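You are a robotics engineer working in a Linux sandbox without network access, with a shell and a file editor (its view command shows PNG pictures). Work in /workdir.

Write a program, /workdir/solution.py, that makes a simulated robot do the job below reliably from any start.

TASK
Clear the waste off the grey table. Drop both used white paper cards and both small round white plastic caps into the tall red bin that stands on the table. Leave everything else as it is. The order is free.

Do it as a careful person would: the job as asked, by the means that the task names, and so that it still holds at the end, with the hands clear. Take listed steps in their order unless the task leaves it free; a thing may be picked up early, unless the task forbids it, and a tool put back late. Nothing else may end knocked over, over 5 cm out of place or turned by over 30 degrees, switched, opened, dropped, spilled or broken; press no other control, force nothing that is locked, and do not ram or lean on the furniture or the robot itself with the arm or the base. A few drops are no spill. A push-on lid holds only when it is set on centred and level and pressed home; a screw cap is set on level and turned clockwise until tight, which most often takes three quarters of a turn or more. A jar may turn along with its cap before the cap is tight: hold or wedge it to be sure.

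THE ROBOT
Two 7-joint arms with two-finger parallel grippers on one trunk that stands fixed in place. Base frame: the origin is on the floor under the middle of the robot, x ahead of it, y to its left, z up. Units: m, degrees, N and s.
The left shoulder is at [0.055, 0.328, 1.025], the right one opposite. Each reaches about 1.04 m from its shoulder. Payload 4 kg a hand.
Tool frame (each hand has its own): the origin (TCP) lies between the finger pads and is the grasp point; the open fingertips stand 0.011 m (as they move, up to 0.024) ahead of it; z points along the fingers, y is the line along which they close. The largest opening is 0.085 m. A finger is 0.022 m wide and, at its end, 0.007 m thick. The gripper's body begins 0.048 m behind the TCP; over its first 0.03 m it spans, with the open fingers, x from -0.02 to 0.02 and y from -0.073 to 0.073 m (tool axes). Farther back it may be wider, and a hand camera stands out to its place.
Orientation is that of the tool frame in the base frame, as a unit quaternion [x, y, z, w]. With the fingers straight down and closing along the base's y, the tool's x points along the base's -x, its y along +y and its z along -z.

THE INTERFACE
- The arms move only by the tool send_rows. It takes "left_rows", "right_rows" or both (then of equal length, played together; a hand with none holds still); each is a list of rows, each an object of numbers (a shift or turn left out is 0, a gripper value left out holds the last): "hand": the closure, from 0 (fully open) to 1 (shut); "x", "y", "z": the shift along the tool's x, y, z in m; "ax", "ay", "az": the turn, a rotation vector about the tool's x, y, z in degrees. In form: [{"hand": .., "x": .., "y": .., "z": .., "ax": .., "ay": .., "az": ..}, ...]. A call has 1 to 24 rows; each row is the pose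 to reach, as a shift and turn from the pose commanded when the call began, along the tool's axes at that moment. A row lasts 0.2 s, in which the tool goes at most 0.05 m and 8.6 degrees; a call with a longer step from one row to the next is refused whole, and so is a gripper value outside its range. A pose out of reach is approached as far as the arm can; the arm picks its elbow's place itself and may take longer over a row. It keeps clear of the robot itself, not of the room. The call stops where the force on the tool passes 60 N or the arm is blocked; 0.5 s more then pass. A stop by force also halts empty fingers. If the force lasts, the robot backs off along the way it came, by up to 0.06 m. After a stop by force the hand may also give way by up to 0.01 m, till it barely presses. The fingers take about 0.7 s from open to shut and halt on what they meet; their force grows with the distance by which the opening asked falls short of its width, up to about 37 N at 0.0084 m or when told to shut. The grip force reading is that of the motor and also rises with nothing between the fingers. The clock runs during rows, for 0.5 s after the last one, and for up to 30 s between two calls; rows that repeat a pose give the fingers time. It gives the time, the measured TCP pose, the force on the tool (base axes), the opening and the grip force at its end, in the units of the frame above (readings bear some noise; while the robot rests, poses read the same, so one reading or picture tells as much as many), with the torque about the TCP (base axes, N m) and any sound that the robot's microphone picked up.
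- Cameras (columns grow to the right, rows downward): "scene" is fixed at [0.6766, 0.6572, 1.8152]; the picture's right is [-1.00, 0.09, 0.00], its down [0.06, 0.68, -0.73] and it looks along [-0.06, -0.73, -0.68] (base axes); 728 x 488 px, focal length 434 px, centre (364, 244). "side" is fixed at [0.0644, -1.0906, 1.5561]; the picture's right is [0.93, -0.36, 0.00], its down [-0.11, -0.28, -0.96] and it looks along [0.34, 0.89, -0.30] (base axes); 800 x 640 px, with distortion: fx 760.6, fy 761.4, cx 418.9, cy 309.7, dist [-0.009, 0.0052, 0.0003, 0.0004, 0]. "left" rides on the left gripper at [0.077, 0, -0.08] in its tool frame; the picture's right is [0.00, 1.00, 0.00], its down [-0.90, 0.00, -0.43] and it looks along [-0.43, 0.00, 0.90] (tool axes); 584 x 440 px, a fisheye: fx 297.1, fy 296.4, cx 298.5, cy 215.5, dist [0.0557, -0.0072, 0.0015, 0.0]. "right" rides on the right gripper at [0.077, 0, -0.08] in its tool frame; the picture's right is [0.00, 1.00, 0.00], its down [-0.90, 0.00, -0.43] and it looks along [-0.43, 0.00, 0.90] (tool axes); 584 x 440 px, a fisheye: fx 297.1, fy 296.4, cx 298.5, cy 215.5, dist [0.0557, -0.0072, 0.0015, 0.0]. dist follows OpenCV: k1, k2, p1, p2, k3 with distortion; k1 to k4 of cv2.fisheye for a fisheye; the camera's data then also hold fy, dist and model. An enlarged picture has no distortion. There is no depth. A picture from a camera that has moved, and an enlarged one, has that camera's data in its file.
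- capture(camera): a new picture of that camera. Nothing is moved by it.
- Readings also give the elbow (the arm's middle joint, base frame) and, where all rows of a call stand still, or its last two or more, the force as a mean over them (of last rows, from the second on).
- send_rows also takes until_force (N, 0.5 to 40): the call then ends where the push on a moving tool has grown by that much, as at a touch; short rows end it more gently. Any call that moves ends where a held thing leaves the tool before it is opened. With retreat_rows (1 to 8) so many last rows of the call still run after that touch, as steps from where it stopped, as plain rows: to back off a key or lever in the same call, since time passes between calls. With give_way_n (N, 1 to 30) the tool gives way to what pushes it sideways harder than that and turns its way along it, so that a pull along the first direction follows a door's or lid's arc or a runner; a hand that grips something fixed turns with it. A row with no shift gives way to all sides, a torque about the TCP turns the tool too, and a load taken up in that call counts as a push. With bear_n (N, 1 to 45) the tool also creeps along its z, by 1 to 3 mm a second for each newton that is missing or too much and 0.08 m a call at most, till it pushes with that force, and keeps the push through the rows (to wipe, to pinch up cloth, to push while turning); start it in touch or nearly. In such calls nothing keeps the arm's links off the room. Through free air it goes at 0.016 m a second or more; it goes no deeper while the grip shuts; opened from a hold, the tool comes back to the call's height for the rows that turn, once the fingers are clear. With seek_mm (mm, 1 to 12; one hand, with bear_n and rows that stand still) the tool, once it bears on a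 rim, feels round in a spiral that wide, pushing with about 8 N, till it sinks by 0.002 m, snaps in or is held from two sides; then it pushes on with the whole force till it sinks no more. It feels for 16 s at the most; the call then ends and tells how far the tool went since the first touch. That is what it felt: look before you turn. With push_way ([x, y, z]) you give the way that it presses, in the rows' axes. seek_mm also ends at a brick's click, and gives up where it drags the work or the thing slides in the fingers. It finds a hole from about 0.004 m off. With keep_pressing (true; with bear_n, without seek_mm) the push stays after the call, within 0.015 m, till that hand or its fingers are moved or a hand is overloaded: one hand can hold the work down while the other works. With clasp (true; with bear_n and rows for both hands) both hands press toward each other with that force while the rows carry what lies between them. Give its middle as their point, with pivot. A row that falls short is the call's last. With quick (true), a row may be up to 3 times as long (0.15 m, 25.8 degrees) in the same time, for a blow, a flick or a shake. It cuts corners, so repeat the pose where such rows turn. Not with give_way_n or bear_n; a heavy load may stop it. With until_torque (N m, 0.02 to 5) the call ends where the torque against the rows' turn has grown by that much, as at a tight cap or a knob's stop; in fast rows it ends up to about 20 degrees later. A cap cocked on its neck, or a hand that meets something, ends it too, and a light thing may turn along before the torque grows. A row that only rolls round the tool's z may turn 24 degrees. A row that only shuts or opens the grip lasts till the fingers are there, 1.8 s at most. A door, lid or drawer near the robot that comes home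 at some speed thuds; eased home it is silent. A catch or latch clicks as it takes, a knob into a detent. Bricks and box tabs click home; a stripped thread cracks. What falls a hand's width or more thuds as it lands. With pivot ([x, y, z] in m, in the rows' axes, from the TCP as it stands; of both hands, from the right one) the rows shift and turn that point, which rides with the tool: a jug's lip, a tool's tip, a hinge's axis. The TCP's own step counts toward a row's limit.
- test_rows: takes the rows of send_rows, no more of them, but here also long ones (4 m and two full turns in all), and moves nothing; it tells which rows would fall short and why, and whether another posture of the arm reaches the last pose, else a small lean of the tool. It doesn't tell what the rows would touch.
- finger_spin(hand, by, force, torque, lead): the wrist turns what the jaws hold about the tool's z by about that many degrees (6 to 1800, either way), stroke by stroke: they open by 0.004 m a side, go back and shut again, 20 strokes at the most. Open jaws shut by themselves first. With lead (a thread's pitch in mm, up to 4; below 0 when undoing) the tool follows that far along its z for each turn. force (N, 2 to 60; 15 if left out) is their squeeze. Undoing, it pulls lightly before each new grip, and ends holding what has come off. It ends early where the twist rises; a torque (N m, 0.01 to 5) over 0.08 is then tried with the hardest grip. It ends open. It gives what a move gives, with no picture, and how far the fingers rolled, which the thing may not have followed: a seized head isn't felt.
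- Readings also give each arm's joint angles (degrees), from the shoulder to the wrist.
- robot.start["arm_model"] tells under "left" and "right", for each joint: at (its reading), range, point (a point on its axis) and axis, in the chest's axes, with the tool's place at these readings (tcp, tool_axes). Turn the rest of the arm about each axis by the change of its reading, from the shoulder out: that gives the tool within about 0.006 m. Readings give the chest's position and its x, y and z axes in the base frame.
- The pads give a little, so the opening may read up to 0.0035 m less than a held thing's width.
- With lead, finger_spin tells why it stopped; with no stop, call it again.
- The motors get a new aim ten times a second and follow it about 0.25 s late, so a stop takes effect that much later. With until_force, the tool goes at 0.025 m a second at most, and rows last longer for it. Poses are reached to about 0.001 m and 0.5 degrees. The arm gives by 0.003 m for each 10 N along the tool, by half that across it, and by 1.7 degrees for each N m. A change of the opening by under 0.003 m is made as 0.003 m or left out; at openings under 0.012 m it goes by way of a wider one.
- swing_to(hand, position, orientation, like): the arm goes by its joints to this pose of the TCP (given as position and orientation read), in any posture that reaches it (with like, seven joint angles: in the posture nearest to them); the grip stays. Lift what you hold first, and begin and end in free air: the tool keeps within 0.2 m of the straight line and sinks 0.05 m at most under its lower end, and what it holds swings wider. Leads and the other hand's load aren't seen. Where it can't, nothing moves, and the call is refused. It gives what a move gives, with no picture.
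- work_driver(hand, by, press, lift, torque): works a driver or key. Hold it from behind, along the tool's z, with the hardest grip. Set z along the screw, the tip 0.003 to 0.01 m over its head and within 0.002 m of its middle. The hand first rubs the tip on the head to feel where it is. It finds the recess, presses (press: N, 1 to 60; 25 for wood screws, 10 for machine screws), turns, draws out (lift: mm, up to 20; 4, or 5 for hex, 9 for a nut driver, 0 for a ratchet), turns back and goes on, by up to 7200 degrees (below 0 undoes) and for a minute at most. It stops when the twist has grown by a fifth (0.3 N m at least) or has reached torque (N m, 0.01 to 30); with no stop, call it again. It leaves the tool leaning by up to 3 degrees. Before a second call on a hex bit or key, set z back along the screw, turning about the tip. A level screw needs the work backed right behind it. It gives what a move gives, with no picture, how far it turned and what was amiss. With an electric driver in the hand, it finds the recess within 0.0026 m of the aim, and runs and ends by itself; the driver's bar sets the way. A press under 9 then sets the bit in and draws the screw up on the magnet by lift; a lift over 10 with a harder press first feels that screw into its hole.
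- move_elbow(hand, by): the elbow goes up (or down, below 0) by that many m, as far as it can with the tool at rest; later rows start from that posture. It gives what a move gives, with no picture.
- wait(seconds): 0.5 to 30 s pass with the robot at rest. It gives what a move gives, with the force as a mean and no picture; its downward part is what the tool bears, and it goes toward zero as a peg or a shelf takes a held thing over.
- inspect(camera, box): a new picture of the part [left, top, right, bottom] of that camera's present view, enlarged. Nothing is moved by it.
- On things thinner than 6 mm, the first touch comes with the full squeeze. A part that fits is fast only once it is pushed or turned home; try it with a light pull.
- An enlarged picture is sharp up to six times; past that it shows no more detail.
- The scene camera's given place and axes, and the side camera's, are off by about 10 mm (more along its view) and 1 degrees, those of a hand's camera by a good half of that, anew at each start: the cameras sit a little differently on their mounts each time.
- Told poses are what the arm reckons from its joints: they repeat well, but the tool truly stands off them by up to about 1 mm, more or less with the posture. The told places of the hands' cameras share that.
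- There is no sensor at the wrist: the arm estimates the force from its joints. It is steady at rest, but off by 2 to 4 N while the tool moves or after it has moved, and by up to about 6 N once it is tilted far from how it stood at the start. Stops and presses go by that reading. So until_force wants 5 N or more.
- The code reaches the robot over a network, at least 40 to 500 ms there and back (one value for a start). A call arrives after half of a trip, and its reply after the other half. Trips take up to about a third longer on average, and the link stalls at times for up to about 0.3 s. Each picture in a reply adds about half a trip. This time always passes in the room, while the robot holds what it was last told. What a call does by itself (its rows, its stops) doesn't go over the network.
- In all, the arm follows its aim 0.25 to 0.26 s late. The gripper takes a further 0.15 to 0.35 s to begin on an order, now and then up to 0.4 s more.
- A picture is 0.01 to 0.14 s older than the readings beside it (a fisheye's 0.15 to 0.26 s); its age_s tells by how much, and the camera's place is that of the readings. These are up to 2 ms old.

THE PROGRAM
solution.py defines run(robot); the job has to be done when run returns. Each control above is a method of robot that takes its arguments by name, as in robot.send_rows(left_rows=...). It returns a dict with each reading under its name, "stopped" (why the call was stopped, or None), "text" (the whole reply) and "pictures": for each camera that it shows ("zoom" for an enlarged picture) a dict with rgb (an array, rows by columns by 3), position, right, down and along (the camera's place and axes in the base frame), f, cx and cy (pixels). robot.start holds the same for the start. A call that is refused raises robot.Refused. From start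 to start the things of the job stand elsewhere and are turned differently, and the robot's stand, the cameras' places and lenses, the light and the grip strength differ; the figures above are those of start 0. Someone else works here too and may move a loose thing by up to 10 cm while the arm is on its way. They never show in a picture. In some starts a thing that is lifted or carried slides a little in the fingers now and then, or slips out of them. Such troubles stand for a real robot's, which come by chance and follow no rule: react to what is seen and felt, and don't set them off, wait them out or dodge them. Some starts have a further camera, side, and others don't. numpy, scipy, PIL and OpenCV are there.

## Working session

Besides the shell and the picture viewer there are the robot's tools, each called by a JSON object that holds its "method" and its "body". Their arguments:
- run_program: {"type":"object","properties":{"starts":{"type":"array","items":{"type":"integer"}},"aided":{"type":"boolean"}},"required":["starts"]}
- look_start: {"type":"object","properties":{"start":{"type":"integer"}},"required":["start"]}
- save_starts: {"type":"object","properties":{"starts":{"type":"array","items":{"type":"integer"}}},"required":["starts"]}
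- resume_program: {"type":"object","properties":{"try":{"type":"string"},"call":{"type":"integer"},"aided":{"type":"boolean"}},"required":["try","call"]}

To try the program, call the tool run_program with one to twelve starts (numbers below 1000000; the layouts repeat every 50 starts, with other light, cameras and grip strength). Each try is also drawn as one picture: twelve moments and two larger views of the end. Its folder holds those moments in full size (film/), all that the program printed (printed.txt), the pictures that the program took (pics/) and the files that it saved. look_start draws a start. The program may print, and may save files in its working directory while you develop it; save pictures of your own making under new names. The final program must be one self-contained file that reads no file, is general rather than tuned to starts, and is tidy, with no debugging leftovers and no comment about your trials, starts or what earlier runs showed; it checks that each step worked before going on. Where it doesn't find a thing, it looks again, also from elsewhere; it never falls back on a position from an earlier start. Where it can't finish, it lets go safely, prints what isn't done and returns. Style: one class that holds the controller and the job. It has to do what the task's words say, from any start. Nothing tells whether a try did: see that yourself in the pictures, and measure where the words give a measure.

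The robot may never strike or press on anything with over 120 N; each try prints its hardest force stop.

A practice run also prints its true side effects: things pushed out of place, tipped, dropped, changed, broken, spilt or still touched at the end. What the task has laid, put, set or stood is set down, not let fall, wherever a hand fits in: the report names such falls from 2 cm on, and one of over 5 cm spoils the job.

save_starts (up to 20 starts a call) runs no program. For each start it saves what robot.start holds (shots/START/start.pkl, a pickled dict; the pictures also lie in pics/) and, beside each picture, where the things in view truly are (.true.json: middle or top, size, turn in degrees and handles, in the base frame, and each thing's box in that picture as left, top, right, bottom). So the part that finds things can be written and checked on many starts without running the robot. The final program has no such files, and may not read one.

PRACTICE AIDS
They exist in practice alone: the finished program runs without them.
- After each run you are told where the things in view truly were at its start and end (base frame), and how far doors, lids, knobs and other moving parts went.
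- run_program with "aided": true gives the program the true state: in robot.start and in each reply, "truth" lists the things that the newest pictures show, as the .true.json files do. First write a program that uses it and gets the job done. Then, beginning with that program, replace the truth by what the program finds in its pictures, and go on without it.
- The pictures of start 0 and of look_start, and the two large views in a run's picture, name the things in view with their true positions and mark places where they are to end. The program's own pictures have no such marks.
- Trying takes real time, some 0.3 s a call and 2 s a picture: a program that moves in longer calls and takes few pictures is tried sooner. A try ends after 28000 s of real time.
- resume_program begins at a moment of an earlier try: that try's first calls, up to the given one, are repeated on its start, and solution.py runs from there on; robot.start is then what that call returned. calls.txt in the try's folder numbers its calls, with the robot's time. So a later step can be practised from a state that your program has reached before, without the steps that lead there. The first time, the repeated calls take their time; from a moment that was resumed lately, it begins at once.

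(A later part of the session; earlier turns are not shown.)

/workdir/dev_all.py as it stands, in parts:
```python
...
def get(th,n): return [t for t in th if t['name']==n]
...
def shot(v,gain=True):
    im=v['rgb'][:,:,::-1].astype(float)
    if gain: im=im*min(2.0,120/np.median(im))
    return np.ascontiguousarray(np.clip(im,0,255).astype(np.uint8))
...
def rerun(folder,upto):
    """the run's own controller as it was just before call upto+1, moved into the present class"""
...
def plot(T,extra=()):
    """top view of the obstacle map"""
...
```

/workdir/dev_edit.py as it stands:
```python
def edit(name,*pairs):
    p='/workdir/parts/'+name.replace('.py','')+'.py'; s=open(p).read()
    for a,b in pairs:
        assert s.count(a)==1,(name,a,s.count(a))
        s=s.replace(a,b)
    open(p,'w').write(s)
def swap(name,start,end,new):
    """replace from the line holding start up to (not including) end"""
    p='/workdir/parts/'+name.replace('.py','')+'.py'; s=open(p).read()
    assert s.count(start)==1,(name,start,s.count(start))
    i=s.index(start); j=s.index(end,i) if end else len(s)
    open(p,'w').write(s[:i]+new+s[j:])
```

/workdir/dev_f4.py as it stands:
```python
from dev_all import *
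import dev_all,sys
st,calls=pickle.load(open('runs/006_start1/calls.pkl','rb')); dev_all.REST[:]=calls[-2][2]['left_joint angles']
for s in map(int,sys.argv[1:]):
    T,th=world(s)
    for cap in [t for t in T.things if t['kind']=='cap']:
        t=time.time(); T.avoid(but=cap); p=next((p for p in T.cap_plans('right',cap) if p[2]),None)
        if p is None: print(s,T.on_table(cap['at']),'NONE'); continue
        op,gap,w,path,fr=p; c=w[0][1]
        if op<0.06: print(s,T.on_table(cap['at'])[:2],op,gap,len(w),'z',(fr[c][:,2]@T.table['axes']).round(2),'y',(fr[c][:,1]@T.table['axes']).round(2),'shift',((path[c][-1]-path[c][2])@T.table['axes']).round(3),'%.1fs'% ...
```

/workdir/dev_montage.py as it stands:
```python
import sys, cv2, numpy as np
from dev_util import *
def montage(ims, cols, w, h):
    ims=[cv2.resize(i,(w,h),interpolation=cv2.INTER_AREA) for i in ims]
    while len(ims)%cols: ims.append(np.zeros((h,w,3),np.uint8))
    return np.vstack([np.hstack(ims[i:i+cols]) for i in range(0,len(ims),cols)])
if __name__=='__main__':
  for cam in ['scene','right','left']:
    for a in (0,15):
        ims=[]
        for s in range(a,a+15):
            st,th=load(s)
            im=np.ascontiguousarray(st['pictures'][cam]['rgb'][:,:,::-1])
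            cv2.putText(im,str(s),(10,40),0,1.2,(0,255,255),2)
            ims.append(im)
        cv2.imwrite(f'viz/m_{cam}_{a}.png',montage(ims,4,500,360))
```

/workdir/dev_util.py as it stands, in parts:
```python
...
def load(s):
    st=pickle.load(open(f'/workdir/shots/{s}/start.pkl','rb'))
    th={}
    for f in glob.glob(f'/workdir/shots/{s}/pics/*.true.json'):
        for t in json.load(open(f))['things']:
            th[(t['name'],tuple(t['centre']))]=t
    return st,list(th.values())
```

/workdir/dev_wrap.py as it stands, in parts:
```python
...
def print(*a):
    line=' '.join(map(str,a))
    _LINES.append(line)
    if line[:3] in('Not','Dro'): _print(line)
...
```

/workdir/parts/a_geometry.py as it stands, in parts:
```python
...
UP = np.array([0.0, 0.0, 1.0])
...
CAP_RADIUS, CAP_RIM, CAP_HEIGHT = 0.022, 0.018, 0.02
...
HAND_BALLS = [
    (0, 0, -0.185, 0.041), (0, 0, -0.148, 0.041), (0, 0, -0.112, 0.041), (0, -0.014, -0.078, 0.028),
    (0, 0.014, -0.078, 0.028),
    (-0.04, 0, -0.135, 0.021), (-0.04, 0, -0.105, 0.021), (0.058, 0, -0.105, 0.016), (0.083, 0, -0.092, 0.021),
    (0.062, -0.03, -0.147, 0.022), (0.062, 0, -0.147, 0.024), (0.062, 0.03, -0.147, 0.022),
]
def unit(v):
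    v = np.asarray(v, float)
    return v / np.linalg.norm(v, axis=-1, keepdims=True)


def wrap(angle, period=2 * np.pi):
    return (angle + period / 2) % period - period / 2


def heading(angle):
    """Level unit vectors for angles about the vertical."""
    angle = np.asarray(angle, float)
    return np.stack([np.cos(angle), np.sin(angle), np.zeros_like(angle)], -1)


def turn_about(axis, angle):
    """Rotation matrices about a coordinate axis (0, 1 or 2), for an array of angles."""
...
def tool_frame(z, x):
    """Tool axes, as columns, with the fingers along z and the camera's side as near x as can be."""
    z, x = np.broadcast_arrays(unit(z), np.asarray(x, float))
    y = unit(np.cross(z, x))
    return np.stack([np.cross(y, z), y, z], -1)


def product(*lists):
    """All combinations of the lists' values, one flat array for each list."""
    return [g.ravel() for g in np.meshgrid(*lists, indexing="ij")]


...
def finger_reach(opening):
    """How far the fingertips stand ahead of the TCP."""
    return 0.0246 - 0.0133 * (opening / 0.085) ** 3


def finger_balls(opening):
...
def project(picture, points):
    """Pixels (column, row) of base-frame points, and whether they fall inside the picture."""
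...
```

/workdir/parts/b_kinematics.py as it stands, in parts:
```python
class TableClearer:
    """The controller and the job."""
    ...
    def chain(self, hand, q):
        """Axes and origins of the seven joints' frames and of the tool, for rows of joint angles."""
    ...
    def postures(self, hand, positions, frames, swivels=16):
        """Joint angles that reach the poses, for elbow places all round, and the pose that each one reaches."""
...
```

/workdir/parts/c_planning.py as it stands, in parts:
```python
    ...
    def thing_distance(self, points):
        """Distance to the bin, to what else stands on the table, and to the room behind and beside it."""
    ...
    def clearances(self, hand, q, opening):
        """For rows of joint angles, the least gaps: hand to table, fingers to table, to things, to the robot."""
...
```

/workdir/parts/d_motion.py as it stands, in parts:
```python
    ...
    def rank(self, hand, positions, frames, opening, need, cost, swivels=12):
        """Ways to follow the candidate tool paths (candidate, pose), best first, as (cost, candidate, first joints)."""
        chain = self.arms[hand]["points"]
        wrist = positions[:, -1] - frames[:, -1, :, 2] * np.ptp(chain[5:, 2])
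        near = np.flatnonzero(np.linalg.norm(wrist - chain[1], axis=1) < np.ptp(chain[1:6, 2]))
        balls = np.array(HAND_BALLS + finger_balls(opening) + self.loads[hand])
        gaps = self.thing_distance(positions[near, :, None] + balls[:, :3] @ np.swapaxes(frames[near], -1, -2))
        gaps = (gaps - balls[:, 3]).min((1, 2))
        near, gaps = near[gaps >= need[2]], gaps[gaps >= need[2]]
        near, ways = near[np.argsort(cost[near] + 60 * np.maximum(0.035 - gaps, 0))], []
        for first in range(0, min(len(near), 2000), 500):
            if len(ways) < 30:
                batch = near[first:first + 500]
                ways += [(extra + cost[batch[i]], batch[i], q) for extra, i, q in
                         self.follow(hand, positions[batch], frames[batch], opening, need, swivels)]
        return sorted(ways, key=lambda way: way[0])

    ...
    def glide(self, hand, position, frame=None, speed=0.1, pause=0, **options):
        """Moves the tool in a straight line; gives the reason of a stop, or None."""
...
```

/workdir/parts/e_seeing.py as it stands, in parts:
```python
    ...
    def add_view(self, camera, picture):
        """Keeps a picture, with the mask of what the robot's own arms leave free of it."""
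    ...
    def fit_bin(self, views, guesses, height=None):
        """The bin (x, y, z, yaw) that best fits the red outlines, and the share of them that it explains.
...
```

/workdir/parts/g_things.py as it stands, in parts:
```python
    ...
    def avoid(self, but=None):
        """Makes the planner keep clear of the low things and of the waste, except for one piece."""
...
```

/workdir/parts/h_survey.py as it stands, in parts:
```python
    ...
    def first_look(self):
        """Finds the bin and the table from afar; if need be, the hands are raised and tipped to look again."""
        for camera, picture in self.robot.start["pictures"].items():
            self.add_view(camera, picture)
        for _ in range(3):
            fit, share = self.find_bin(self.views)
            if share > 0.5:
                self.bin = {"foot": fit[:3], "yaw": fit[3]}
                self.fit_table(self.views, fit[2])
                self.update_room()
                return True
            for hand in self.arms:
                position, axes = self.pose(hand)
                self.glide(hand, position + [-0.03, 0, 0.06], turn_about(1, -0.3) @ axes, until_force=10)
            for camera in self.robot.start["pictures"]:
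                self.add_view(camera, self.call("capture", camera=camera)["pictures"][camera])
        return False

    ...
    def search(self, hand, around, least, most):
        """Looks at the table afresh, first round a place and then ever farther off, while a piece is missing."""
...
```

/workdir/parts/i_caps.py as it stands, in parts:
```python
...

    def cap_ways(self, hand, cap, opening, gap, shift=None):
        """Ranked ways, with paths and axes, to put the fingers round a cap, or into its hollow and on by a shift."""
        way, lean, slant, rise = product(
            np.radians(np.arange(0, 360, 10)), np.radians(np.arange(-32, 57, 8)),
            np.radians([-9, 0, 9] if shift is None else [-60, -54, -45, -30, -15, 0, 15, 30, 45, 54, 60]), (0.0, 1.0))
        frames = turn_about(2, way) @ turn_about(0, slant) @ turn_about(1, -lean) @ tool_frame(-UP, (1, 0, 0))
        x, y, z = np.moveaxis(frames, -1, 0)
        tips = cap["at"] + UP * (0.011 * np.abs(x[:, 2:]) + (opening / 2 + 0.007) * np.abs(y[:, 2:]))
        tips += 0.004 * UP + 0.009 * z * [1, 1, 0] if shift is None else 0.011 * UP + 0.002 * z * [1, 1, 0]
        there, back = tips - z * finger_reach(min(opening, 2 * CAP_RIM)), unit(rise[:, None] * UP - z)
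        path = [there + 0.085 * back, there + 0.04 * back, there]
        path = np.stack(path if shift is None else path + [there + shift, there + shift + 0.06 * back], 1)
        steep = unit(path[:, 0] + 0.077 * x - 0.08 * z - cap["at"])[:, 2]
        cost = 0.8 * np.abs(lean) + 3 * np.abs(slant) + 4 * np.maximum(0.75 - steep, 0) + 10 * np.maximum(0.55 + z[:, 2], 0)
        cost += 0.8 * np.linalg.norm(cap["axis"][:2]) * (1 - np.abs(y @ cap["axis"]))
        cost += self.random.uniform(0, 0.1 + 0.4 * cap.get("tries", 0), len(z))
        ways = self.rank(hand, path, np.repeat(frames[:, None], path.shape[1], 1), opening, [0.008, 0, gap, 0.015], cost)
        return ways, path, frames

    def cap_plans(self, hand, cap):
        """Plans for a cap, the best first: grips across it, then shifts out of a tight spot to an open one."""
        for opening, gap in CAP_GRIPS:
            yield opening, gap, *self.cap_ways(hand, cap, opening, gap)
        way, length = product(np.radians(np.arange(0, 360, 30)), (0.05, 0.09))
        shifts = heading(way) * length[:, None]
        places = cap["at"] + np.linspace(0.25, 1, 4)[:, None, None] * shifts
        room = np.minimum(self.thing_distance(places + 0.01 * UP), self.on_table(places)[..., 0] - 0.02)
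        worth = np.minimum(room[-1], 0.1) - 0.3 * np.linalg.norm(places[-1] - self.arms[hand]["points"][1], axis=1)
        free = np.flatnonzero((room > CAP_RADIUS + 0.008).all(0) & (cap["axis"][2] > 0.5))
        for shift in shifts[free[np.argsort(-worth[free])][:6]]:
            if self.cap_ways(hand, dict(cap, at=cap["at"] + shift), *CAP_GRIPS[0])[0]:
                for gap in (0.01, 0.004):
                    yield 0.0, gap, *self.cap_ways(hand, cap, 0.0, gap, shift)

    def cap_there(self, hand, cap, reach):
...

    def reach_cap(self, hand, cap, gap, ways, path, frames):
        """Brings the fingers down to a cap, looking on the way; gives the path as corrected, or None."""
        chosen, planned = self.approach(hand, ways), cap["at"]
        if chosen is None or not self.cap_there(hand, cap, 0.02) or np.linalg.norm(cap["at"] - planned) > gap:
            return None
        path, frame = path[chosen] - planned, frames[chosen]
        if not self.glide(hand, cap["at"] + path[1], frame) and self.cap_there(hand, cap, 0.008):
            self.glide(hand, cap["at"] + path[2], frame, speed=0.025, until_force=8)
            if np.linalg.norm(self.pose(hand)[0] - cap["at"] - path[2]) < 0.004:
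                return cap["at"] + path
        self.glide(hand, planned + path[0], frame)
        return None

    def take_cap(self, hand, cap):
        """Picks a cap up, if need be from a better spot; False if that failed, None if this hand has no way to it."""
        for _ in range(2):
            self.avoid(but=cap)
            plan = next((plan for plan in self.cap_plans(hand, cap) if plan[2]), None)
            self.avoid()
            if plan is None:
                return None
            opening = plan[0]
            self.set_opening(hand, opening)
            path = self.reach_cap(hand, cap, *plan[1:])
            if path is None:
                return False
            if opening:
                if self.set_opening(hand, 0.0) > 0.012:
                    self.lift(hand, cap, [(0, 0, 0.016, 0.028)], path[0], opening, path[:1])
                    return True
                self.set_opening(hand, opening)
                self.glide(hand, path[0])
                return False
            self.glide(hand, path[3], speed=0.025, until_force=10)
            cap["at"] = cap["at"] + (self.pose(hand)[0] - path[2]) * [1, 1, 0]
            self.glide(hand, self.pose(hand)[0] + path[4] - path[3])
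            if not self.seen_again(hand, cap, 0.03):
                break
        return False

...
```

```bash
cd /workdir && grep -A1 "^survey\|^feel" runs/011_start11/trace.txt | cut -c1-250; cat > dev_t.py <<'E'
from dev_all import *
st,calls=pickle.load(open('runs/011_start11/calls.pkl','rb'))
for k in (84,87):
    r=calls[k-1][2]; R=Rotation.from_quat(r['right_orientation']).as_matrix(); p=np.array(r['right_position'])
    print(k,'tip',p+0.0246*R[:,2],'x',R[:,0],'y',R[:,1],'z',R[:,2],r['right_contact_force'],r['right_torque'])
print(calls[86][2]['text'][:400])
print([k+1 for k,c in enumerate(calls) if c[0]=='capture' and c[1]['camera']=='scene'][:3])
E
python dev_t.py; grep -n "def fit_bin" -A48 parts/e_seeing.py
```

```text
survey call=33 t=89 cpu=8.6  -> None z=0.8404 yaw=-45.00 u0=0.5012 bin=[ 0.565 -0.65 ] 47.5 tall=[[0.366, -0.793], [0.143, -0.757]] mount=[ 0.001  -0.0004 -0.0017 -0.003   0.0061 -0.002 ]
     things=[('card', [0.296, -0.681], 2.0), ('card', [0.307, -0.443], 2.0), ('cap', [0.196, -0.626], 1.9), ('cap', [0.455, -0.82], 1.8)]
--
feel_table call=37 t=102 cpu=1.4  -> None z=0.8393 yaw=-44.99 u0=0.5015 bin=[ 0.565 -0.65 ] 47.5 tall=[[0.366, -0.793], [0.143, -0.757]] mount=[ 0.0008 -0.0006 -0.0005 -0.003   0.0059 -0.0022]
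     things=[('card', [0.296, -0.681], 2.0), ('card', [0.307, -0.443], 2.0), ('cap', [0.196, -0.626], 1.9), ('cap', [0.455, -0.82], 1.8)]
84 tip [ 0.4393 -0.8294  0.8925] x [ 0.5859 -0.7982  0.1402] y [-0.3166 -0.3846 -0.8671] z [ 0.746   0.4637 -0.478 ] [-0.2, 0.7, 2.0] [-0.28, 0.21, 0.23]
87 tip [ 0.4537 -0.8215  0.8667] x [ 0.5866 -0.7976  0.1405] y [-0.3168 -0.3856 -0.8666] z [ 0.7454  0.4638 -0.4789] [-1.6, 1.5, 2.7] [-0.32, 0.2, -0.09]
time: 191.0
left_position: [0.1501, 0.55, 1.1498]
left_orientation: [-0.001, 1.0, 0.0, -0.001]
left_contact_force: [0.2, 0.0, 0.5]
left_torque: [0.06, 0.04, 0.03]
left_opening: 0.0851
left_grip_force: 0.1
left_joint angles: [-134.9, -16.5, -45.1, 95.5, -11.6, 96.1, -90.3]
left_elbow: [0.1422, 0.2369, 1.427]
right_position: [0.4354, -0.8329, 0.8785]
right_orientation: [0.783, -0.356, 0.283, -0.425]
[38, 53, 55]
169:    def fit_bin(self, views, guesses, height=None):
170-        """The bin (x, y, z, yaw) that best fits the red outlines, and the share of them that it explains.
171-
172-        Each view may be aimed a little differently from how it is told, a fixed camera most of all.
173-        """
174-        views = [v for v in views if v["outline"] is not None]
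175-        if not views:
176-            return None, 0.0
177-        outlines = [rays(v, v["outline"]) for v in views]
178-        owner = np.concatenate([np.full(len(o), i) for i, o in enumerate(outlines)])
179-        directions = np.vstack(outlines)
180-        origins, right, down = (np.array([v[k] for v in views])[owner] for k in ("position", "right", "down"))
181-        doubt = np.array([v.get("doubt", 0.02) if v["tool"] is None else self.aim_doubt[v["camera"]] for v in views])
182-        weight = np.sqrt(np.minimum(25 / np.bincount(owner), 1))[owner]
183-
184-        def misses(x):
185-            aim = (x[4:].reshape(-1, 2) * doubt[:, None])[owner]
186-            return self.bin_misses(x[:4], origins, directions + aim[:, :1] * right + aim[:, 1:] * down) / 0.005
187-
188-        def misfit(x, anchor):
189-            m = misses(x)
190-            m = np.where(m < 0, -np.sqrt(np.log1p(m ** 2)), np.sqrt(2 * np.sqrt(1 + m ** 2) - 2))
191-            level = (x[2] - anchor[2]) / 0.2 if height is None else (x[2] - height) / 0.0005
192-            return np.concatenate([m * weight, x[4:], (x[[0, 1, 3]] - anchor[[0, 1, 3]]) / [0.2, 0.2, 1], [level]])
193-
194-        fits = [optimize.least_squares(misfit, np.append(g, np.zeros(2 * len(views))), args=(np.array(g),),
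195-                                       x_scale="jac", max_nfev=25) for g in guesses]
196-        best = min(fits, key=lambda fit: fit.cost).x
197-        return best[:4], np.mean(np.abs(misses(best)) < 1.5)
198-
199-    def find_bin(self, views):
200-        """A first fit of the bin, from where the sight lines to the red shapes come together."""
201-        guesses = []
202-        for view in views:
203-            if view["outline"] is not None and (view["tool"] is None or not guesses):
204-                outline = rays(view, view["outline"])
205-                middle = unit(outline.mean(0))
206-                width = np.arccos(np.clip(outline @ middle, -1, 1)).mean()
207-                foot = view["position"] + middle * 0.21 / np.tan(width) - UP * 0.55 * BIN_HEIGHT
208-                guesses += [[*foot, yaw] for yaw in (0.0, 0.52, 1.05)]
209-        return self.fit_bin(views, guesses) if guesses else (None, 0.0)
```

```bash
cd /workdir && cat > solution.py <<'E'
import numpy as np
from scipy.spatial.transform import Rotation
def run(robot):
    r=dict(robot.start)
    def pose(): return np.array(r['right_position']),Rotation.from_quat(r['right_orientation']).as_matrix()
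    def go(d,n,**o):
        p,R=pose(); s=np.array(d)@R
        r.update(robot.send_rows(right_rows=[dict(zip('xyz',map(float,s*(i+1)/n))) for i in range(n)],**o))
        p,R=pose(); print(np.round(p+0.0246*R[:,2],4),r['right_contact_force'],r['stopped'] and r['stopped'][:60])
    r.update(robot.send_rows(right_rows=[{'hand':1.0}]*2))
    p,R=pose(); tip=p+0.0246*R[:,2]; print(R[:,2])
    go([0.195-tip[0],-0.625-tip[1],0.87-tip[2]],5)
    go([0,0,-0.032],16,until_force=5)
    go([-0.03,0.03,0],10,until_force=10)
    go([0,0,0.05],5)
    robot.capture(camera='right')
E
```

```text
(no output)
```

{"method": "resume_program", "body": {"try": "011_start11", "call": 48}}

```text
start 11: the program ran to its end; ended at 135 s after 6 calls; force stops 0; side effects: none; picture: runs/012_start11/film.png
truly, at the start (base frame, m): blanking cap middle [0.195, -0.625, 0.85], turned 53.0 degrees; scrap bin middle [0.564, -0.651, 1.05], turned -44.0 degrees; blanking cap middle [0.456, -0.82, 0.85], turned 126.0 degrees; route card middle [0.306, -0.443, 0.841], turned -138.0 degrees; route card middle [0.296, -0.681, 0.841], turned -56.0 degrees; measuring jug middle [0.156, -0.764, 0.912], turned -25.0 degrees; bottle cap middle [0.368, -0.792, 1.023], turned -135.0 degrees; gear oil bottle middle [0.368, -0.792, 0.934], turned -135.0 degrees; rusty washer middle [0.005, -0.928, 0.845], turned 135.0 degrees; scrap tin middle [-0.014, -0.933, 0.865], turned 135.0 degrees; rusty washer middle [-0.028, -0.919, 0.845], turned 135.0 degrees
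truly, at the end (base frame, m): blanking cap middle [0.168, -0.595, 0.85], turned 46.0 degrees; scrap bin middle [0.564, -0.651, 1.05], turned -44.0 degrees; blanking cap middle [0.456, -0.82, 0.85], turned 126.0 degrees; route card middle [0.306, -0.443, 0.841], turned -138.0 degrees; route card middle [0.296, -0.681, 0.841], turned -56.0 degrees; measuring jug middle [0.156, -0.764, 0.912], turned -25.0 degrees; gear oil bottle middle [0.368, -0.792, 0.934], turned -135.0 degrees; bottle cap middle [0.368, -0.792, 1.023], turned -135.0 degrees; scrap tin middle [-0.014, -0.933, 0.865], turned 135.0 degrees
[-0.1358976  -0.02591125 -0.99038399]
[ 0.1946 -0.6249  0.8696] [-0.1, -0.1, 1.4] None
[ 0.1949 -0.6243  0.8428] [0.1, 0.0, 1.6] stopped in row 16 (right hand): the force on the tool change
[ 0.165  -0.5949  0.8429] [-0.3, -0.9, 0.9] None
[ 0.1648 -0.5952  0.8923] [-0.3, -0.4, 1.2] None
```

```bash
cd /workdir && python - <<'E'
s=open('solution.py').read()
s=s[:s.index("    r.update(robot.send_rows(right_rows=[{'hand'")]+'''    p,R=pose()
    go([-0.03,-0.055,0],15,bear_n=5,push_way=(np.array([0,0,-1.0])@R).tolist())
    robot.capture(camera='right')
    go([0,0,0.05],5)
    robot.capture(camera='right')
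'''
open('solution.py','w').write(s)
E
```

```text
(no output)
```

{"method": "resume_program", "body": {"try": "011_start11", "call": 87}}

```text
start 11: the program ran to its end; ended at 197 s after 4 calls; force stops 0; side effects: none; picture: runs/013_start11/film.png
truly, at the start (base frame, m): blanking cap middle [0.195, -0.625, 0.85], turned 53.0 degrees; scrap bin middle [0.564, -0.651, 1.05], turned -44.0 degrees; blanking cap middle [0.456, -0.82, 0.85], turned 126.0 degrees; route card middle [0.306, -0.443, 0.841], turned -138.0 degrees; route card middle [0.296, -0.681, 0.841], turned -56.0 degrees; measuring jug middle [0.156, -0.764, 0.912], turned -25.0 degrees; bottle cap middle [0.368, -0.792, 1.023], turned -135.0 degrees; gear oil bottle middle [0.368, -0.792, 0.934], turned -135.0 degrees; rusty washer middle [0.005, -0.928, 0.845], turned 135.0 degrees; scrap tin middle [-0.014, -0.933, 0.865], turned 135.0 degrees; rusty washer middle [-0.028, -0.919, 0.845], turned 135.0 degrees
truly, at the end (base frame, m): blanking cap middle [0.559, -0.629, 0.854], turned -148.0 degrees; scrap bin middle [0.564, -0.651, 1.05], turned -44.0 degrees; blanking cap middle [0.458, -0.819, 0.85], turned 126.0 degrees; route card middle [0.306, -0.443, 0.841], turned -138.0 degrees; route card middle [0.296, -0.681, 0.841], turned -56.0 degrees; bottle cap middle [0.368, -0.792, 1.023], turned -135.0 degrees; gear oil bottle middle [0.368, -0.792, 0.934], turned -135.0 degrees; measuring jug middle [0.156, -0.764, 0.912], turned -25.0 degrees; safety goggles middle [0.191, -1.11, 0.877], turned -145.0 degrees; scrap tin middle [-0.014, -0.933, 0.865], turned 135.0 degrees
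[ 0.3896 -0.8966  0.9155] [0.0, 1.3, 0.9] None
[ 0.3896 -0.8966  0.9661] [-1.5, 0.7, 1.2] None
```

{"method": "resume_program", "body": {"try": "011_start11", "call": 86}}

```text
start 11: the program ran to its end; ended at 195 s after 4 calls; force stops 0; side effects: none; picture: runs/014_start11/film.png
truly, at the start (base frame, m): blanking cap middle [0.195, -0.625, 0.85], turned 53.0 degrees; scrap bin middle [0.564, -0.651, 1.05], turned -44.0 degrees; blanking cap middle [0.456, -0.82, 0.85], turned 126.0 degrees; route card middle [0.306, -0.443, 0.841], turned -138.0 degrees; route card middle [0.296, -0.681, 0.841], turned -56.0 degrees; measuring jug middle [0.156, -0.764, 0.912], turned -25.0 degrees; bottle cap middle [0.368, -0.792, 1.023], turned -135.0 degrees; gear oil bottle middle [0.368, -0.792, 0.934], turned -135.0 degrees; rusty washer middle [0.005, -0.928, 0.845], turned 135.0 degrees; scrap tin middle [-0.014, -0.933, 0.865], turned 135.0 degrees; rusty washer middle [-0.028, -0.919, 0.845], turned 135.0 degrees
truly, at the end (base frame, m): blanking cap middle [0.559, -0.629, 0.854], turned -148.0 degrees; scrap bin middle [0.564, -0.651, 1.05], turned -44.0 degrees; blanking cap middle [0.448, -0.839, 0.85], turned 124.0 degrees; route card middle [0.306, -0.443, 0.841], turned -138.0 degrees; route card middle [0.296, -0.681, 0.841], turned -56.0 degrees; gear oil bottle middle [0.368, -0.792, 0.934], turned -135.0 degrees; bottle cap middle [0.368, -0.792, 1.023], turned -135.0 degrees; measuring jug middle [0.156, -0.764, 0.912], turned -25.0 degrees; safety goggles middle [0.191, -1.11, 0.877], turned -145.0 degrees; scrap tin middle [-0.014, -0.933, 0.865], turned 135.0 degrees
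[ 0.424  -0.8771  0.8591] [-0.9, -0.1, 1.6] None
[ 0.4234 -0.8766  0.9093] [-0.8, 0.7, 0.9] None
```

```bash
cd /workdir && cat > dev_t.py <<'E'
from dev_all import *
import io,contextlib
with contextlib.redirect_stdout(io.StringIO()): T=rerun('runs/011_start1',78)
pickle.dump({k:v for k,v in T.__dict__.items()},open('/tmp/T1.pkl','wb'))
E
python dev_t.py; cat > dev_t.py <<'E'
from dev_all import *
d=pickle.load(open('/tmp/T1.pkl','rb')); T=TableClearer(d['robot']); T.__dict__.update(d); H='right'
cap=[t for t in T.things if t['kind']=='cap' and t['at'][0]>0.8][0]; T.avoid(but=cap); A=T.table['axes']
print(cap['at'],T.tall_things[0][0],T.bin)
way,tilt,roll=product(np.radians(np.arange(0,360,4)),np.radians(np.arange(36,76,4)),np.radians(np.arange(0,360,10)))
z=heading(way)*np.sin(tilt)[:,None]-UP*np.cos(tilt)[:,None]
frames=tool_frame(z,heading(way))@turn_about(2,roll); x,y,z=np.moveaxis(frames,-1,0)
for h0,d in((0.014,0.002),):
    tips=cap['at']+UP*(h0+0.011*np.abs(x[:,2:])+0.007*np.abs(y[:,2:]))+d*z*[1,1,0]
    P=tips-z*finger_reach(0)
    B=np.array(HAND_BALLS+finger_balls(0.0)); G=T.thing_distance(P[:,None]+B[:,:3]@np.swapaxes(frames,-1,-2))-B[:,3]; g=G.min(1)
    ok=np.flatnonzero(g>-0.002); q,i=T.postures('right',P[ok],frames[ok],12); i=ok[i]
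    c=T.clearances('right',q,0.0); good=(c>=[0.008,0,-0.002,0.015]).all(1); q,i,c=q[good],i[good],c[good]
    print(h0,d,len(ok),len(i))
    sl=np.round(np.abs(y[i,2])*5)/5
    for t in np.unique(tilt[i]):
      for s in np.unique(sl):
        k=np.flatnonzero((tilt[i]==t)&(sl==s))
        if len(k):
          k=k[c[k,2].argmax()]
          print('  tilt %.0f yz %.1f gap %.3f z'%(np.degrees(t),s,c[k,2]),(z[i[k]]@A).round(2),'x',(x[i[k]]@A).round(2),'ball',G[i[k]].argmin(),'elbow %.2f'%q[k,3])
plot(T)
E
python dev_t.py
```

```text
[ 0.8537 -0.2317  0.8391] [ 0.7708 -0.2531  0.8391] {'foot': array([0.7563, 0.0258, 0.8391]), 'yaw': np.float64(0.052307294152315026)}
0.014 0.002 10550 1232
  tilt 44 yz 0.6 gap 0.001 z [ 0.26  0.64 -0.72] x [ 0.96 -0.12  0.24] ball 19 elbow 0.40
  tilt 48 yz 0.6 gap -0.000 z [ 0.28  0.69 -0.67] x [ 0.96 -0.14  0.25] ball 19 elbow 0.47
  tilt 48 yz 0.8 gap 0.002 z [ 0.28  0.69 -0.67] x [ 0.96 -0.26  0.13] ball 6 elbow 0.47
  tilt 52 yz 0.8 gap 0.006 z [ 0.29  0.73 -0.62] x [ 0.95 -0.27  0.14] ball 6 elbow 0.51
  tilt 56 yz 0.6 gap 0.001 z [ 0.31  0.77 -0.56] x [ 0.58 -0.62 -0.53] ball 6 elbow 0.55
  tilt 56 yz 0.8 gap 0.008 z [ 0.31  0.77 -0.56] x [ 0.95 -0.28  0.14] ball 19 elbow 0.55
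  tilt 60 yz 0.6 gap 0.002 z [ 0.32  0.8  -0.5 ] x [ 0.59 -0.58 -0.56] ball 26 elbow 0.57
  tilt 60 yz 0.8 gap 0.011 z [ 0.32  0.8  -0.5 ] x [ 0.93 -0.37  0.  ] ball 6 elbow 0.57
  tilt 64 yz 0.6 gap -0.002 z [ 0.28  0.86 -0.44] x [0.82 0.03 0.58] ball 19 elbow 0.33
  tilt 64 yz 0.8 gap 0.015 z [ 0.28  0.86 -0.44] x [ 0.85 -0.43 -0.31] ball 25 elbow 0.32
  tilt 68 yz 0.4 gap -0.002 z [ 0.29  0.88 -0.37] x [-0.22  0.44  0.87] ball 18 elbow 0.32
  tilt 68 yz 0.6 gap -0.002 z [ 0.29  0.88 -0.37] x [0.7  0.08 0.71] ball 18 elbow 0.32
  tilt 68 yz 0.8 gap 0.001 z [ 0.29  0.88 -0.37] x [ 0.8  -0.01  0.6 ] ball 18 elbow 0.32
```

```bash
cd /workdir && cat > /tmp/e.py <<'E'
import sys; sys.path.insert(0,'/workdir')
from dev_edit import *
swap('i_caps','    def cap_ways(','    def cap_plans(','''    def cap_ways(self, hand, cap, opening, gap, shift=None):
        """Ranked ways, with paths and axes, to put the fingers round a cap, or into its hollow and on by a shift."""
        slants, count = (0.16, 3000) if shift is None else (1.1, 30000)
        way, lean, slant, rise = self.random.uniform((0, -0.55, -slants, 0), (2 * np.pi, 1, slants, 1), (count, 4)).T
        frames = turn_about(2, way) @ turn_about(0, slant) @ turn_about(1, -lean) @ tool_frame(-UP, (1, 0, 0))
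        x, y, z = np.moveaxis(frames, -1, 0)
        tips = cap["at"] + UP * (0.011 * np.abs(x[:, 2:]) + (opening / 2 + 0.007) * np.abs(y[:, 2:]))
        tips += 0.004 * UP + 0.009 * z * [1, 1, 0] if shift is None else 0.011 * UP + 0.004 * z * [1, 1, 0]
        there, back = tips - z * finger_reach(min(opening, 2 * CAP_RIM)), unit(rise[:, None] * UP - z)
        path = [there + 0.085 * back, there + 0.04 * back, there]
        path = np.stack(path if shift is None else path + [there + shift, there + shift + 0.06 * back], 1)
        steep = unit(path[:, 0] + 0.077 * x - 0.08 * z - cap["at"])[:, 2]
        cost = 0.8 * np.abs(lean) + 3 * np.abs(slant) + 4 * np.maximum(0.75 - steep, 0) + 15 * np.maximum(0.6 + z[:, 2], 0)
        cost += 0.8 * np.linalg.norm(cap["axis"][:2]) * (1 - np.abs(y @ cap["axis"]))
        cost += self.random.uniform(0, 0.4 * cap.get("tries", 0), count)
        ways = self.rank(hand, path, np.repeat(frames[:, None], path.shape[1], 1), opening, [0.008, 0, gap, 0.015], cost)
        return ways, path, frames

''')
edit('i_caps',('''                for gap in (0.01, 0.004):
                    yield 0.0, gap, *self.cap_ways(hand, cap, 0.0, gap, shift)
''','''                yield 0.0, 0.004, *self.cap_ways(hand, cap, 0.0, 0.001, shift)
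'''),('def reach_cap(self, hand, cap, gap, ways','def reach_cap(self, hand, cap, opening, gap, ways'),
("- cap[\"at\"] - path[2]) < 0.004:","- cap[\"at\"] - path[2]) < (0.004 if opening else 0.014):"),
('self.reach_cap(hand, cap, *plan[1:])','self.reach_cap(hand, cap, *plan)'),
('for _ in range(2):\n            self.avoid(but=cap)','for _ in range(3):\n            self.avoid(but=cap)'),
('''            self.glide(hand, path[3], speed=0.025, until_force=10)
            cap["at"] = cap["at"] + (self.pose(hand)[0] - path[2]) * [1, 1, 0]
''','''            start = self.pose(hand)[0]
            self.glide(hand, start + path[3] - path[2], speed=0.025, until_force=10)
            cap["at"] = cap["at"] + (self.pose(hand)[0] - start) * [1, 1, 0]
'''))
edit('d_motion',('''        wrist = positions[:, -1] - frames[:, -1, :, 2] * np.ptp(chain[5:, 2])
        near = np.flatnonzero(np.linalg.norm(wrist - chain[1], axis=1) < np.ptp(chain[1:6, 2]))
''','''        wrist = positions - frames[..., 2] * np.ptp(chain[5:, 2])
        near = np.flatnonzero(np.linalg.norm(wrist - chain[1], axis=-1).max(1) < np.ptp(chain[1:6, 2]))
'''))
E
python /tmp/e.py; python dev_f4.py 1 11 6 21 25 27; cat > dev_t.py <<'E'
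from dev_all import *
d=pickle.load(open('/tmp/T1.pkl','rb')); T=TableClearer(d['robot']); T.__dict__.update(d); H='right'
cap=[t for t in T.things if t['kind']=='cap' and t['at'][0]>0.8][0]; T.avoid(but=cap); A=T.table['axes']
for k in range(3):
    t=time.time(); p=next((p for p in T.cap_plans('right',cap) if p[2]),None)
    op,gap,w,path,fr=p; c=w[0][1]
    print(op,gap,len(w),'z',(fr[c][:,2]@A).round(2),'y',(fr[c][:,1]@A).round(2),'shift',((path[c][3]-path[c][2])@A).round(3),'%.1fs'%(time.time()-t))
E
python dev_t.py
cat > dev_b.py <<'E'
from dev_all import *
import re,sys
for f in sorted(glob.glob('runs/0*/trace.txt')):
    if int(f[5:8])<int(sys.argv[1]): continue
    s=int(f.split('start')[1].split('/')[0]); L=open(f).read()
    m=re.search(r'feel_table.*bin=\[\s*(\S+)\s+(\S+)\s*\] (\S+)',L)
    if not m or s>29: continue
    b=get(load(s)[1],'scrap bin')[0]; e=np.array([float(m[1]),float(m[2])])-b['centre'][:2]
    first=re.search(r'\nbin (.*)',L)
    print(f[5:16],(e*1000).round(0),'%.1f'%wrap(float(m[3])-b['yaw'],90),first and first[1])
E
python dev_b.py 8
```

```text
1 [ 0.404 -0.23 ] 0.0 0.004 257 z [ 0.34  0.7  -0.63] y [-0.03 -0.66 -0.75] shift [-0.012 -0.116  0.053] 2.0s
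11 [ 0.402  -0.2574] 0.056 0.008 24 z [-0.06  0.15 -0.99] y [-0.33 -0.94 -0.13] shift [0. 0. 0.] 0.1s
010_start1/ [-1. -3.] 0.7 [ 0.  0. -0.] 0.0 0.96 105
010_start10 [  4. -29.] -2.5 [-0.    -0.002  0.   ] -0.01 1.0 143
010_start8/ [-2. -6.] 1.2 [ 0.001 -0.     0.   ] -0.02 0.9 99
010_start9/ [ 0. -4.] 0.6 [ 0. -0.  0.] -0.0 0.9 108
011_start1/ [-1. -3.] 0.7 [0.005 0.014 0.   ] -0.04 0.65 91
011_start11 [1. 1.] 1.5 [-0.018  0.017 -0.   ] -0.4 0.89 94
011_start12 [-1. -3.] 0.7 [-0.    -0.005  0.   ] -0.03 0.98 93
011_start14 [ 1. -3.] 0.6 [0.001 0.002 0.   ] 0.01 0.85 72Traceback (most recent call last):
  File "/workdir/dev_t.py", line 6, in <module>
    op,gap,w,path,fr=p; c=w[0][1]
    ^^^^^^^^^^^^^^^^
TypeError: cannot unpack non-iterable NoneType object
```

```bash
cd /workdir && grep "^bin " runs/011_start1/trace.txt | awk '{printf "%s;", $0}' | sed 's/bin //g; s/  */ /g' | cut -c1-700; sed -n '1,168p' parts/e_seeing.py | grep -n "def add_view" -A62 | cut -d- -f2- | cut -c1-140;  grep -n "def bin_misses" -A22 parts/e_seeing.py | cut -d- -f2-; cat > dev_t.py <<'E'
from dev_all import *
ims=[]
for f,n in (('runs/011_start1',3),('runs/011_start11',3)):
    st,calls=pickle.load(open(f+'/calls.pkl','rb')); T=TableClearer(types.SimpleNamespace(start=st))
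    def add(p):
        T.add_view('scene',p); v=T.views[-1]; im=shot(v)
        for u in v['outline']: cv2.circle(im,tuple(map(int,u)),1,(0,255,0),-1)
        c=v['outline'].mean(0).astype(int); ims.append(cv2.getRectSubPix(im,(300,300),tuple(map(float,c))))
    add(st['pictures']['scene']); k=0
    for name,kw,r in calls:
        if isinstance(r,str): continue
        T.reading.update(r)
        if name=='capture' and kw['camera']=='scene' and k<n: add(r['pictures']['scene']); k+=1
cv2.imwrite('viz/a.png',montage(ims,4,375,375))
E
python dev_t.py
```

```text
[0.005 0.014 0. ] -0.04 0.65 91;[0.005 0.014 0. ] -0.03 0.72 104;[0.006 0.012 0. ] -0.05 0.7 104;[0.005 0.01 0. ] -0.03 0.7 104;[-0.004 0.021 0. ] 0.08 0.93 100;[-0. -0. 0.] 0.0 0.94 95;[-0. -0. 0.] 0.0 0.96 92;[0. 0. 0.] 0.0 0.97 91;[0. 0. 0.] 0.0 0.97 88;[-0. -0. -0.] -0.0 0.95 85;[-0. -0. 0.] -0.0 0.96 84;[0. 0. 0.] 0.0 0.97 88;[-0. -0. -0.] -0.0 0.95 88;[-0. -0. -0.] -0.0 0.92 96;[-0. -0. 0.] -0.0 0.95 97;[-0. -0. -0.] -0.0 0.92 104;[-0.001 -0. -0. ] 0.01 0.95 104;[-0. -0. 0.] 0.0 0.94 86;[-0. -0. 0.] -0.0 0.95 80;[0. 0. 0.] 0.0 0.96 94;[-0.001 -0. 0. ] 0.01 0.97 93;[-0. -0. -0.] -0.0 0.93 104;[-0. -0. -0.] -0.0 0.92 104;[-0. -0. -0.] -0.0 0.93 104;[-0. -0. 0.] -0.0 0.95 101;[-0.001 -0. 
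4:    def add_view(self, camera, picture):
        """Keeps a picture, with the mask of what the robot's own arms leave free of it."""
        view = dict(picture, camera=camera, told={k: picture[k] for k in ("position", "right", "down", "along")})
        view["tool"] = self.pose(camera) if camera in self.arms else None
        self.remount(view)
        view["free"] = self.free_mask(view, {h: (self.joints(h), self.reading[h + "_opening"]) for h in self.arms})
        view["log"] = np.log(cv2.GaussianBlur(picture["rgb"].astype(np.float32), (0, 0), 0.7) + 8)
        view["red"] = self.red_mask(view)
        view["outline"] = self.bin_outline(view)
        view["edges"] = self.edge_pixels(view)
        view["white"] = white = view["log"].min(-1)
        blank = np.ones(white.shape, np.uint8)
        blank[tuple(view["edges"][0].astype(int).T[::-1])] = 0
        view["off edge"] = cv2.distanceTransform(blank, cv2.DIST_L2, 3)
        self.views.append(view)
        return view

    def remount(self, view, correction=None):
        """Corrects a hand camera's told place by a shift and a turn in the tool's axes."""
        if view["tool"] is not None:
            correction = self.mounts[view["camera"]] if correction is None else correction
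            axes = view["tool"][1]
            turn = Rotation.from_rotvec(axes @ correction[3:]).as_matrix()
            view.update({k: turn @ unit(view["told"][k]) for k in ("right", "down", "along")},
                        position=view["told"]["position"] + axes @ correction[:3])

    def free_mask(self, view, postures):
        rows, columns = view["rgb"].shape[:2]
        directions = rays(view, np.stack(np.meshgrid(np.arange(2, columns, 4), np.arange(2, rows, 4)), -1))
        free = directions @ view["along"] > np.cos(1.0)
        for hand, (q, opening) in postures.items():
            centres, radii, _ = self.balls(hand, q, opening)
            foot = np.linspace([*self.arms[hand]["points"][0, :2], 0.76], self.arms[hand]["points"][0], 4)
            radii = np.append(radii, [0.05] * 4) + (0.004 if view["tool"] is not None else 0.02)
            free &= unblocked(directions, np.vstack([centres[0], foot]) - view["position"], radii)
        if view["tool"] is not None:
            free[-len(free) // 12:] = False
        down = np.minimum(directions[..., 2:], -1e-3)
        low = view["position"] + directions * (0.72 - view["position"][2]) / down
        free &= (np.abs(low[..., 0] - 0.03) > 0.16) | (np.abs(low[..., 1]) > 0.49)
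        return cv2.resize(free.astype(np.uint8), (columns, rows), interpolation=cv2.INTER_NEAREST)

    @staticmethod
    def red_mask(view):
        log = view["log"]
        red = (log[..., 0] - np.maximum(log[..., 1], log[..., 2]) > 0.5) & (view["rgb"][..., 0] > 20)
        return cv2.morphologyEx(red.astype(np.uint8), cv2.MORPH_OPEN, np.ones((3, 3), np.uint8))

    @staticmethod
    def edge_pixels(view):
        """Pixels on edges of brightness or tint, however faint, with a one-pixel step along each edge."""
        log = view["log"]
        layers = (cv2.GaussianBlur(log.mean(-1), (0, 0), 0.8), cv2.GaussianBlur(log[..., 1] - log[..., 0], (0, 0), 1.8))
        slopes = np.array([[cv2.Sobel(layer, cv2.CV_32F, 1 - d, d) for d in (0, 1)] for layer in layers])
        size = np.hypot(slopes[:, 0], slopes[:, 1])
        grain = np.median(size.reshape(2, -1), axis=1)[:, None, None, None]
        slopes = slopes / grain
        dx, dy = np.where(size[0] / grain[0, 0] > 0.8 * size[1] / grain[1, 0], slopes[0], slopes[1])
        edges = cv2.Canny(*(np.clip(100 * d, -32000, 32000).astype(np.int16) for d in (dx, dy)), 200, 330,
                          L2gradient=True)
        kernel = np.ones((7, 7), np.uint8)
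        v, u = np.nonzero((edges > 0) & (cv2.erode(view["free"], kernel) > cv2.dilate(view["red"], kernel)))
        xx, xy, yy = (cv2.GaussianBlur(m, (0, 0), 1.5)[v, u] for m in (dx * dx, dx * dy, dy * dy))
150:    def bin_misses(self, guess, origins, directions):
        """By how much each sight line passes the bin (x, y, z, yaw) by; below 0 if it cuts through it."""
        turn = turn_about(2, guess[3])
        o, d = (origins - guess[:3]) @ turn, directions @ turn

        def outside(t):
            p = o + t[:, None] * d
            half = BIN_HALF_FOOT + (BIN_HALF_TOP - BIN_HALF_FOOT) * p[:, 2] / BIN_HEIGHT - BIN_CORNER
            a, b = np.abs(p[:, 0]) - half, np.abs(p[:, 1]) - half
            side = np.hypot(np.maximum(a, 0), np.maximum(b, 0)) + np.minimum(np.maximum(a, b), 0) - BIN_CORNER
            return np.maximum(side, np.maximum(-p[:, 2], p[:, 2] - BIN_HEIGHT))

        near, far = np.zeros(len(o)), np.full(len(o), 3.0)
        for _ in range(20):
            middle = (near + far) / 2
            rising = outside(middle + 1e-4) > outside(middle)
            near, far = np.where(rising, near, middle), np.where(rising, middle, far)
        return outside(near)

    def fit_bin(self, views, guesses, height=None):
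        """The bin (x, y, z, yaw) that best fits the red outlines, and the share of them that it explains.

        Each view may be aimed a little differently from how it is told, a fixed camera most of all.
```

View /workdir/viz/a.png

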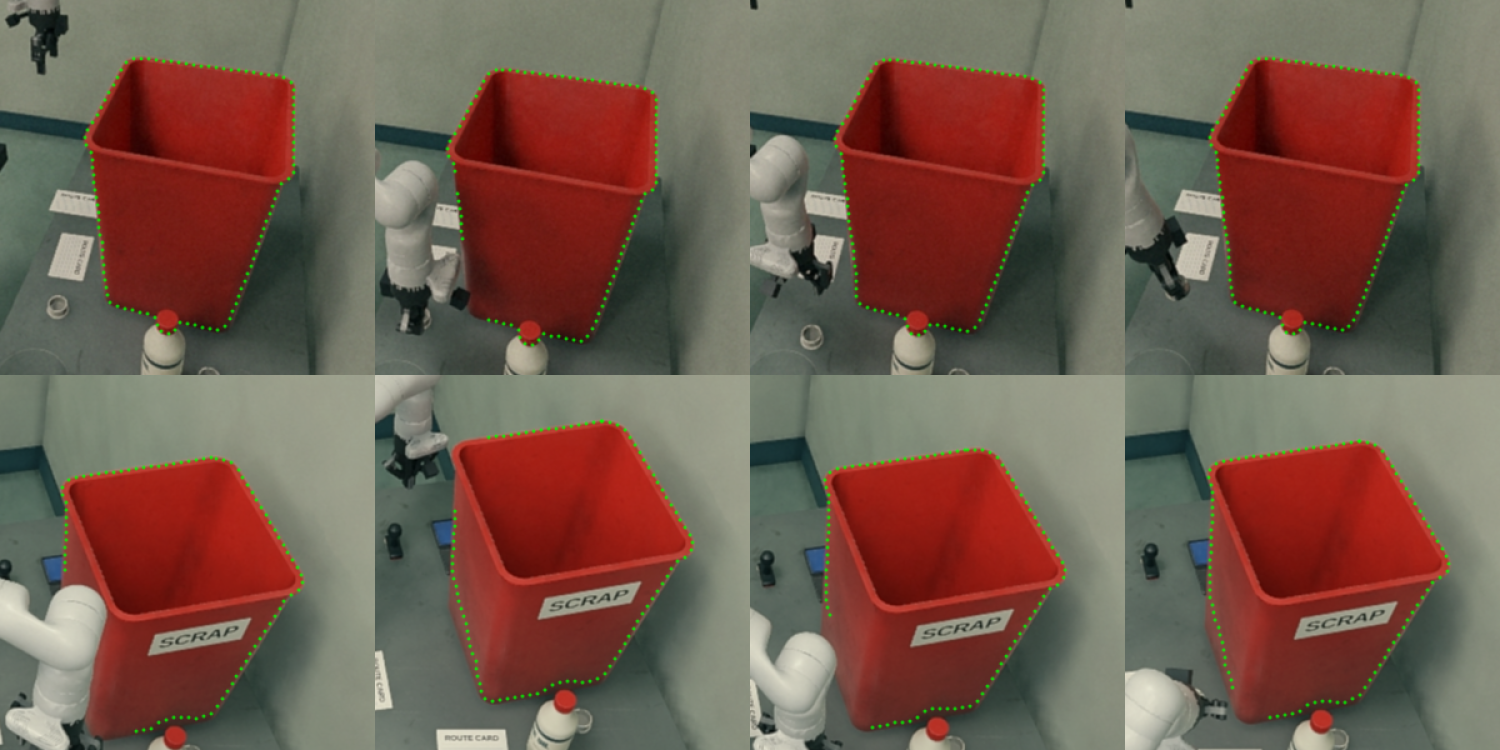

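```bash
cd /workdir && grep -n "def bin_outline" -A22 parts/e_seeing.py | cut -d- -f2-; cat > dev_t.py <<'E'
from dev_all import *
import io,contextlib
with contextlib.redirect_stdout(io.StringIO()): T=rerun('runs/010_start10',41)
b=get(load(10)[1],'scrap bin')[0]; print(T.bin,b['centre'],b['yaw'],len(T.views))
true=np.array([*b['centre'][:2],0.84,np.radians(b['yaw'])])
for g in ([*T.bin['foot'],T.bin['yaw']],true): print(T.fit_bin(T.views,[g],0.8393))
ims=[]
def draw(im,v,x,col):
    c=np.array([[1,1],[1,-1],[-1,-1],[-1,1]]); R=turn_about(2,x[3])
    top=np.column_stack([c*0.15,[0.42]*4])@R.T+x[:3]; ft=np.column_stack([c*0.122,[0]*4])@R.T+x[:3]
    for a,b in [(top[i],top[i-1]) for i in range(4)]+[(ft[i],ft[i-1]) for i in range(4)]+list(zip(top,ft)):
        p,ok=project(v,np.linspace(a,b,40))
        for u in p[ok]: cv2.circle(im,tuple(map(int,u)),1,col,-1)
for v in T.views:
    if v['outline'] is None: continue
    im=shot(v)
    for u in v['outline']: cv2.circle(im,tuple(map(int,u)),3,(0,255,0),-1)
    draw(im,v,true,(255,255,0)); ims.append(im)
cv2.imwrite('viz/a.png',montage(ims,4,400,300))
pickle.dump({k:v for k,v in T.__dict__.items()},open('/tmp/T10.pkl','wb'))
E
python dev_t.py
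```

```text
138:    def bin_outline(self, view):
        """Pixels along the border of the big red shape in a view, or None."""
        count, labels, stats, _ = cv2.connectedComponentsWithStats(view["red"])
        areas = stats[1:, cv2.CC_STAT_AREA]
        if count < 2 or areas.max() < 2500:
            return None
        shape = np.isin(labels, 1 + np.flatnonzero(areas > max(1500, 0.1 * areas.max()))).astype(np.uint8)
        border = np.vstack(cv2.findContours(shape, cv2.RETR_EXTERNAL, cv2.CHAIN_APPROX_NONE)[0])[::6, 0]
        inside = cv2.erode(view["free"], np.ones((7, 7), np.uint8), borderValue=0)
        border = border[inside[border[:, 1], border[:, 0]] > 0]
        return border if len(border) > 15 else None

    def bin_misses(self, guess, origins, directions):
        """By how much each sight line passes the bin (x, y, z, yaw) by; below 0 if it cuts through it."""
        turn = turn_about(2, guess[3])
        o, d = (origins - guess[:3]) @ turn, directions @ turn

        def outside(t):
            p = o + t[:, None] * d
            half = BIN_HALF_FOOT + (BIN_HALF_TOP - BIN_HALF_FOOT) * p[:, 2] / BIN_HEIGHT - BIN_CORNER
            a, b = np.abs(p[:, 0]) - half, np.abs(p[:, 1]) - half
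            side = np.hypot(np.maximum(a, 0), np.maximum(b, 0)) + np.minimum(np.maximum(a, b), 0) - BIN_CORNER
            return np.maximum(side, np.maximum(-p[:, 2], p[:, 2] - BIN_HEIGHT))
{'foot': array([0.8715, 0.0005, 0.8392]), 'yaw': np.float64(0.201417929341392)} [0.868, 0.029, 1.05] 14.0 12
(array([0.8716, 0.    , 0.8394, 0.2013]), np.float64(0.7264808362369338))
(array([0.8712, 0.0096, 0.8397, 0.2288]), np.float64(0.6759581881533101))
```

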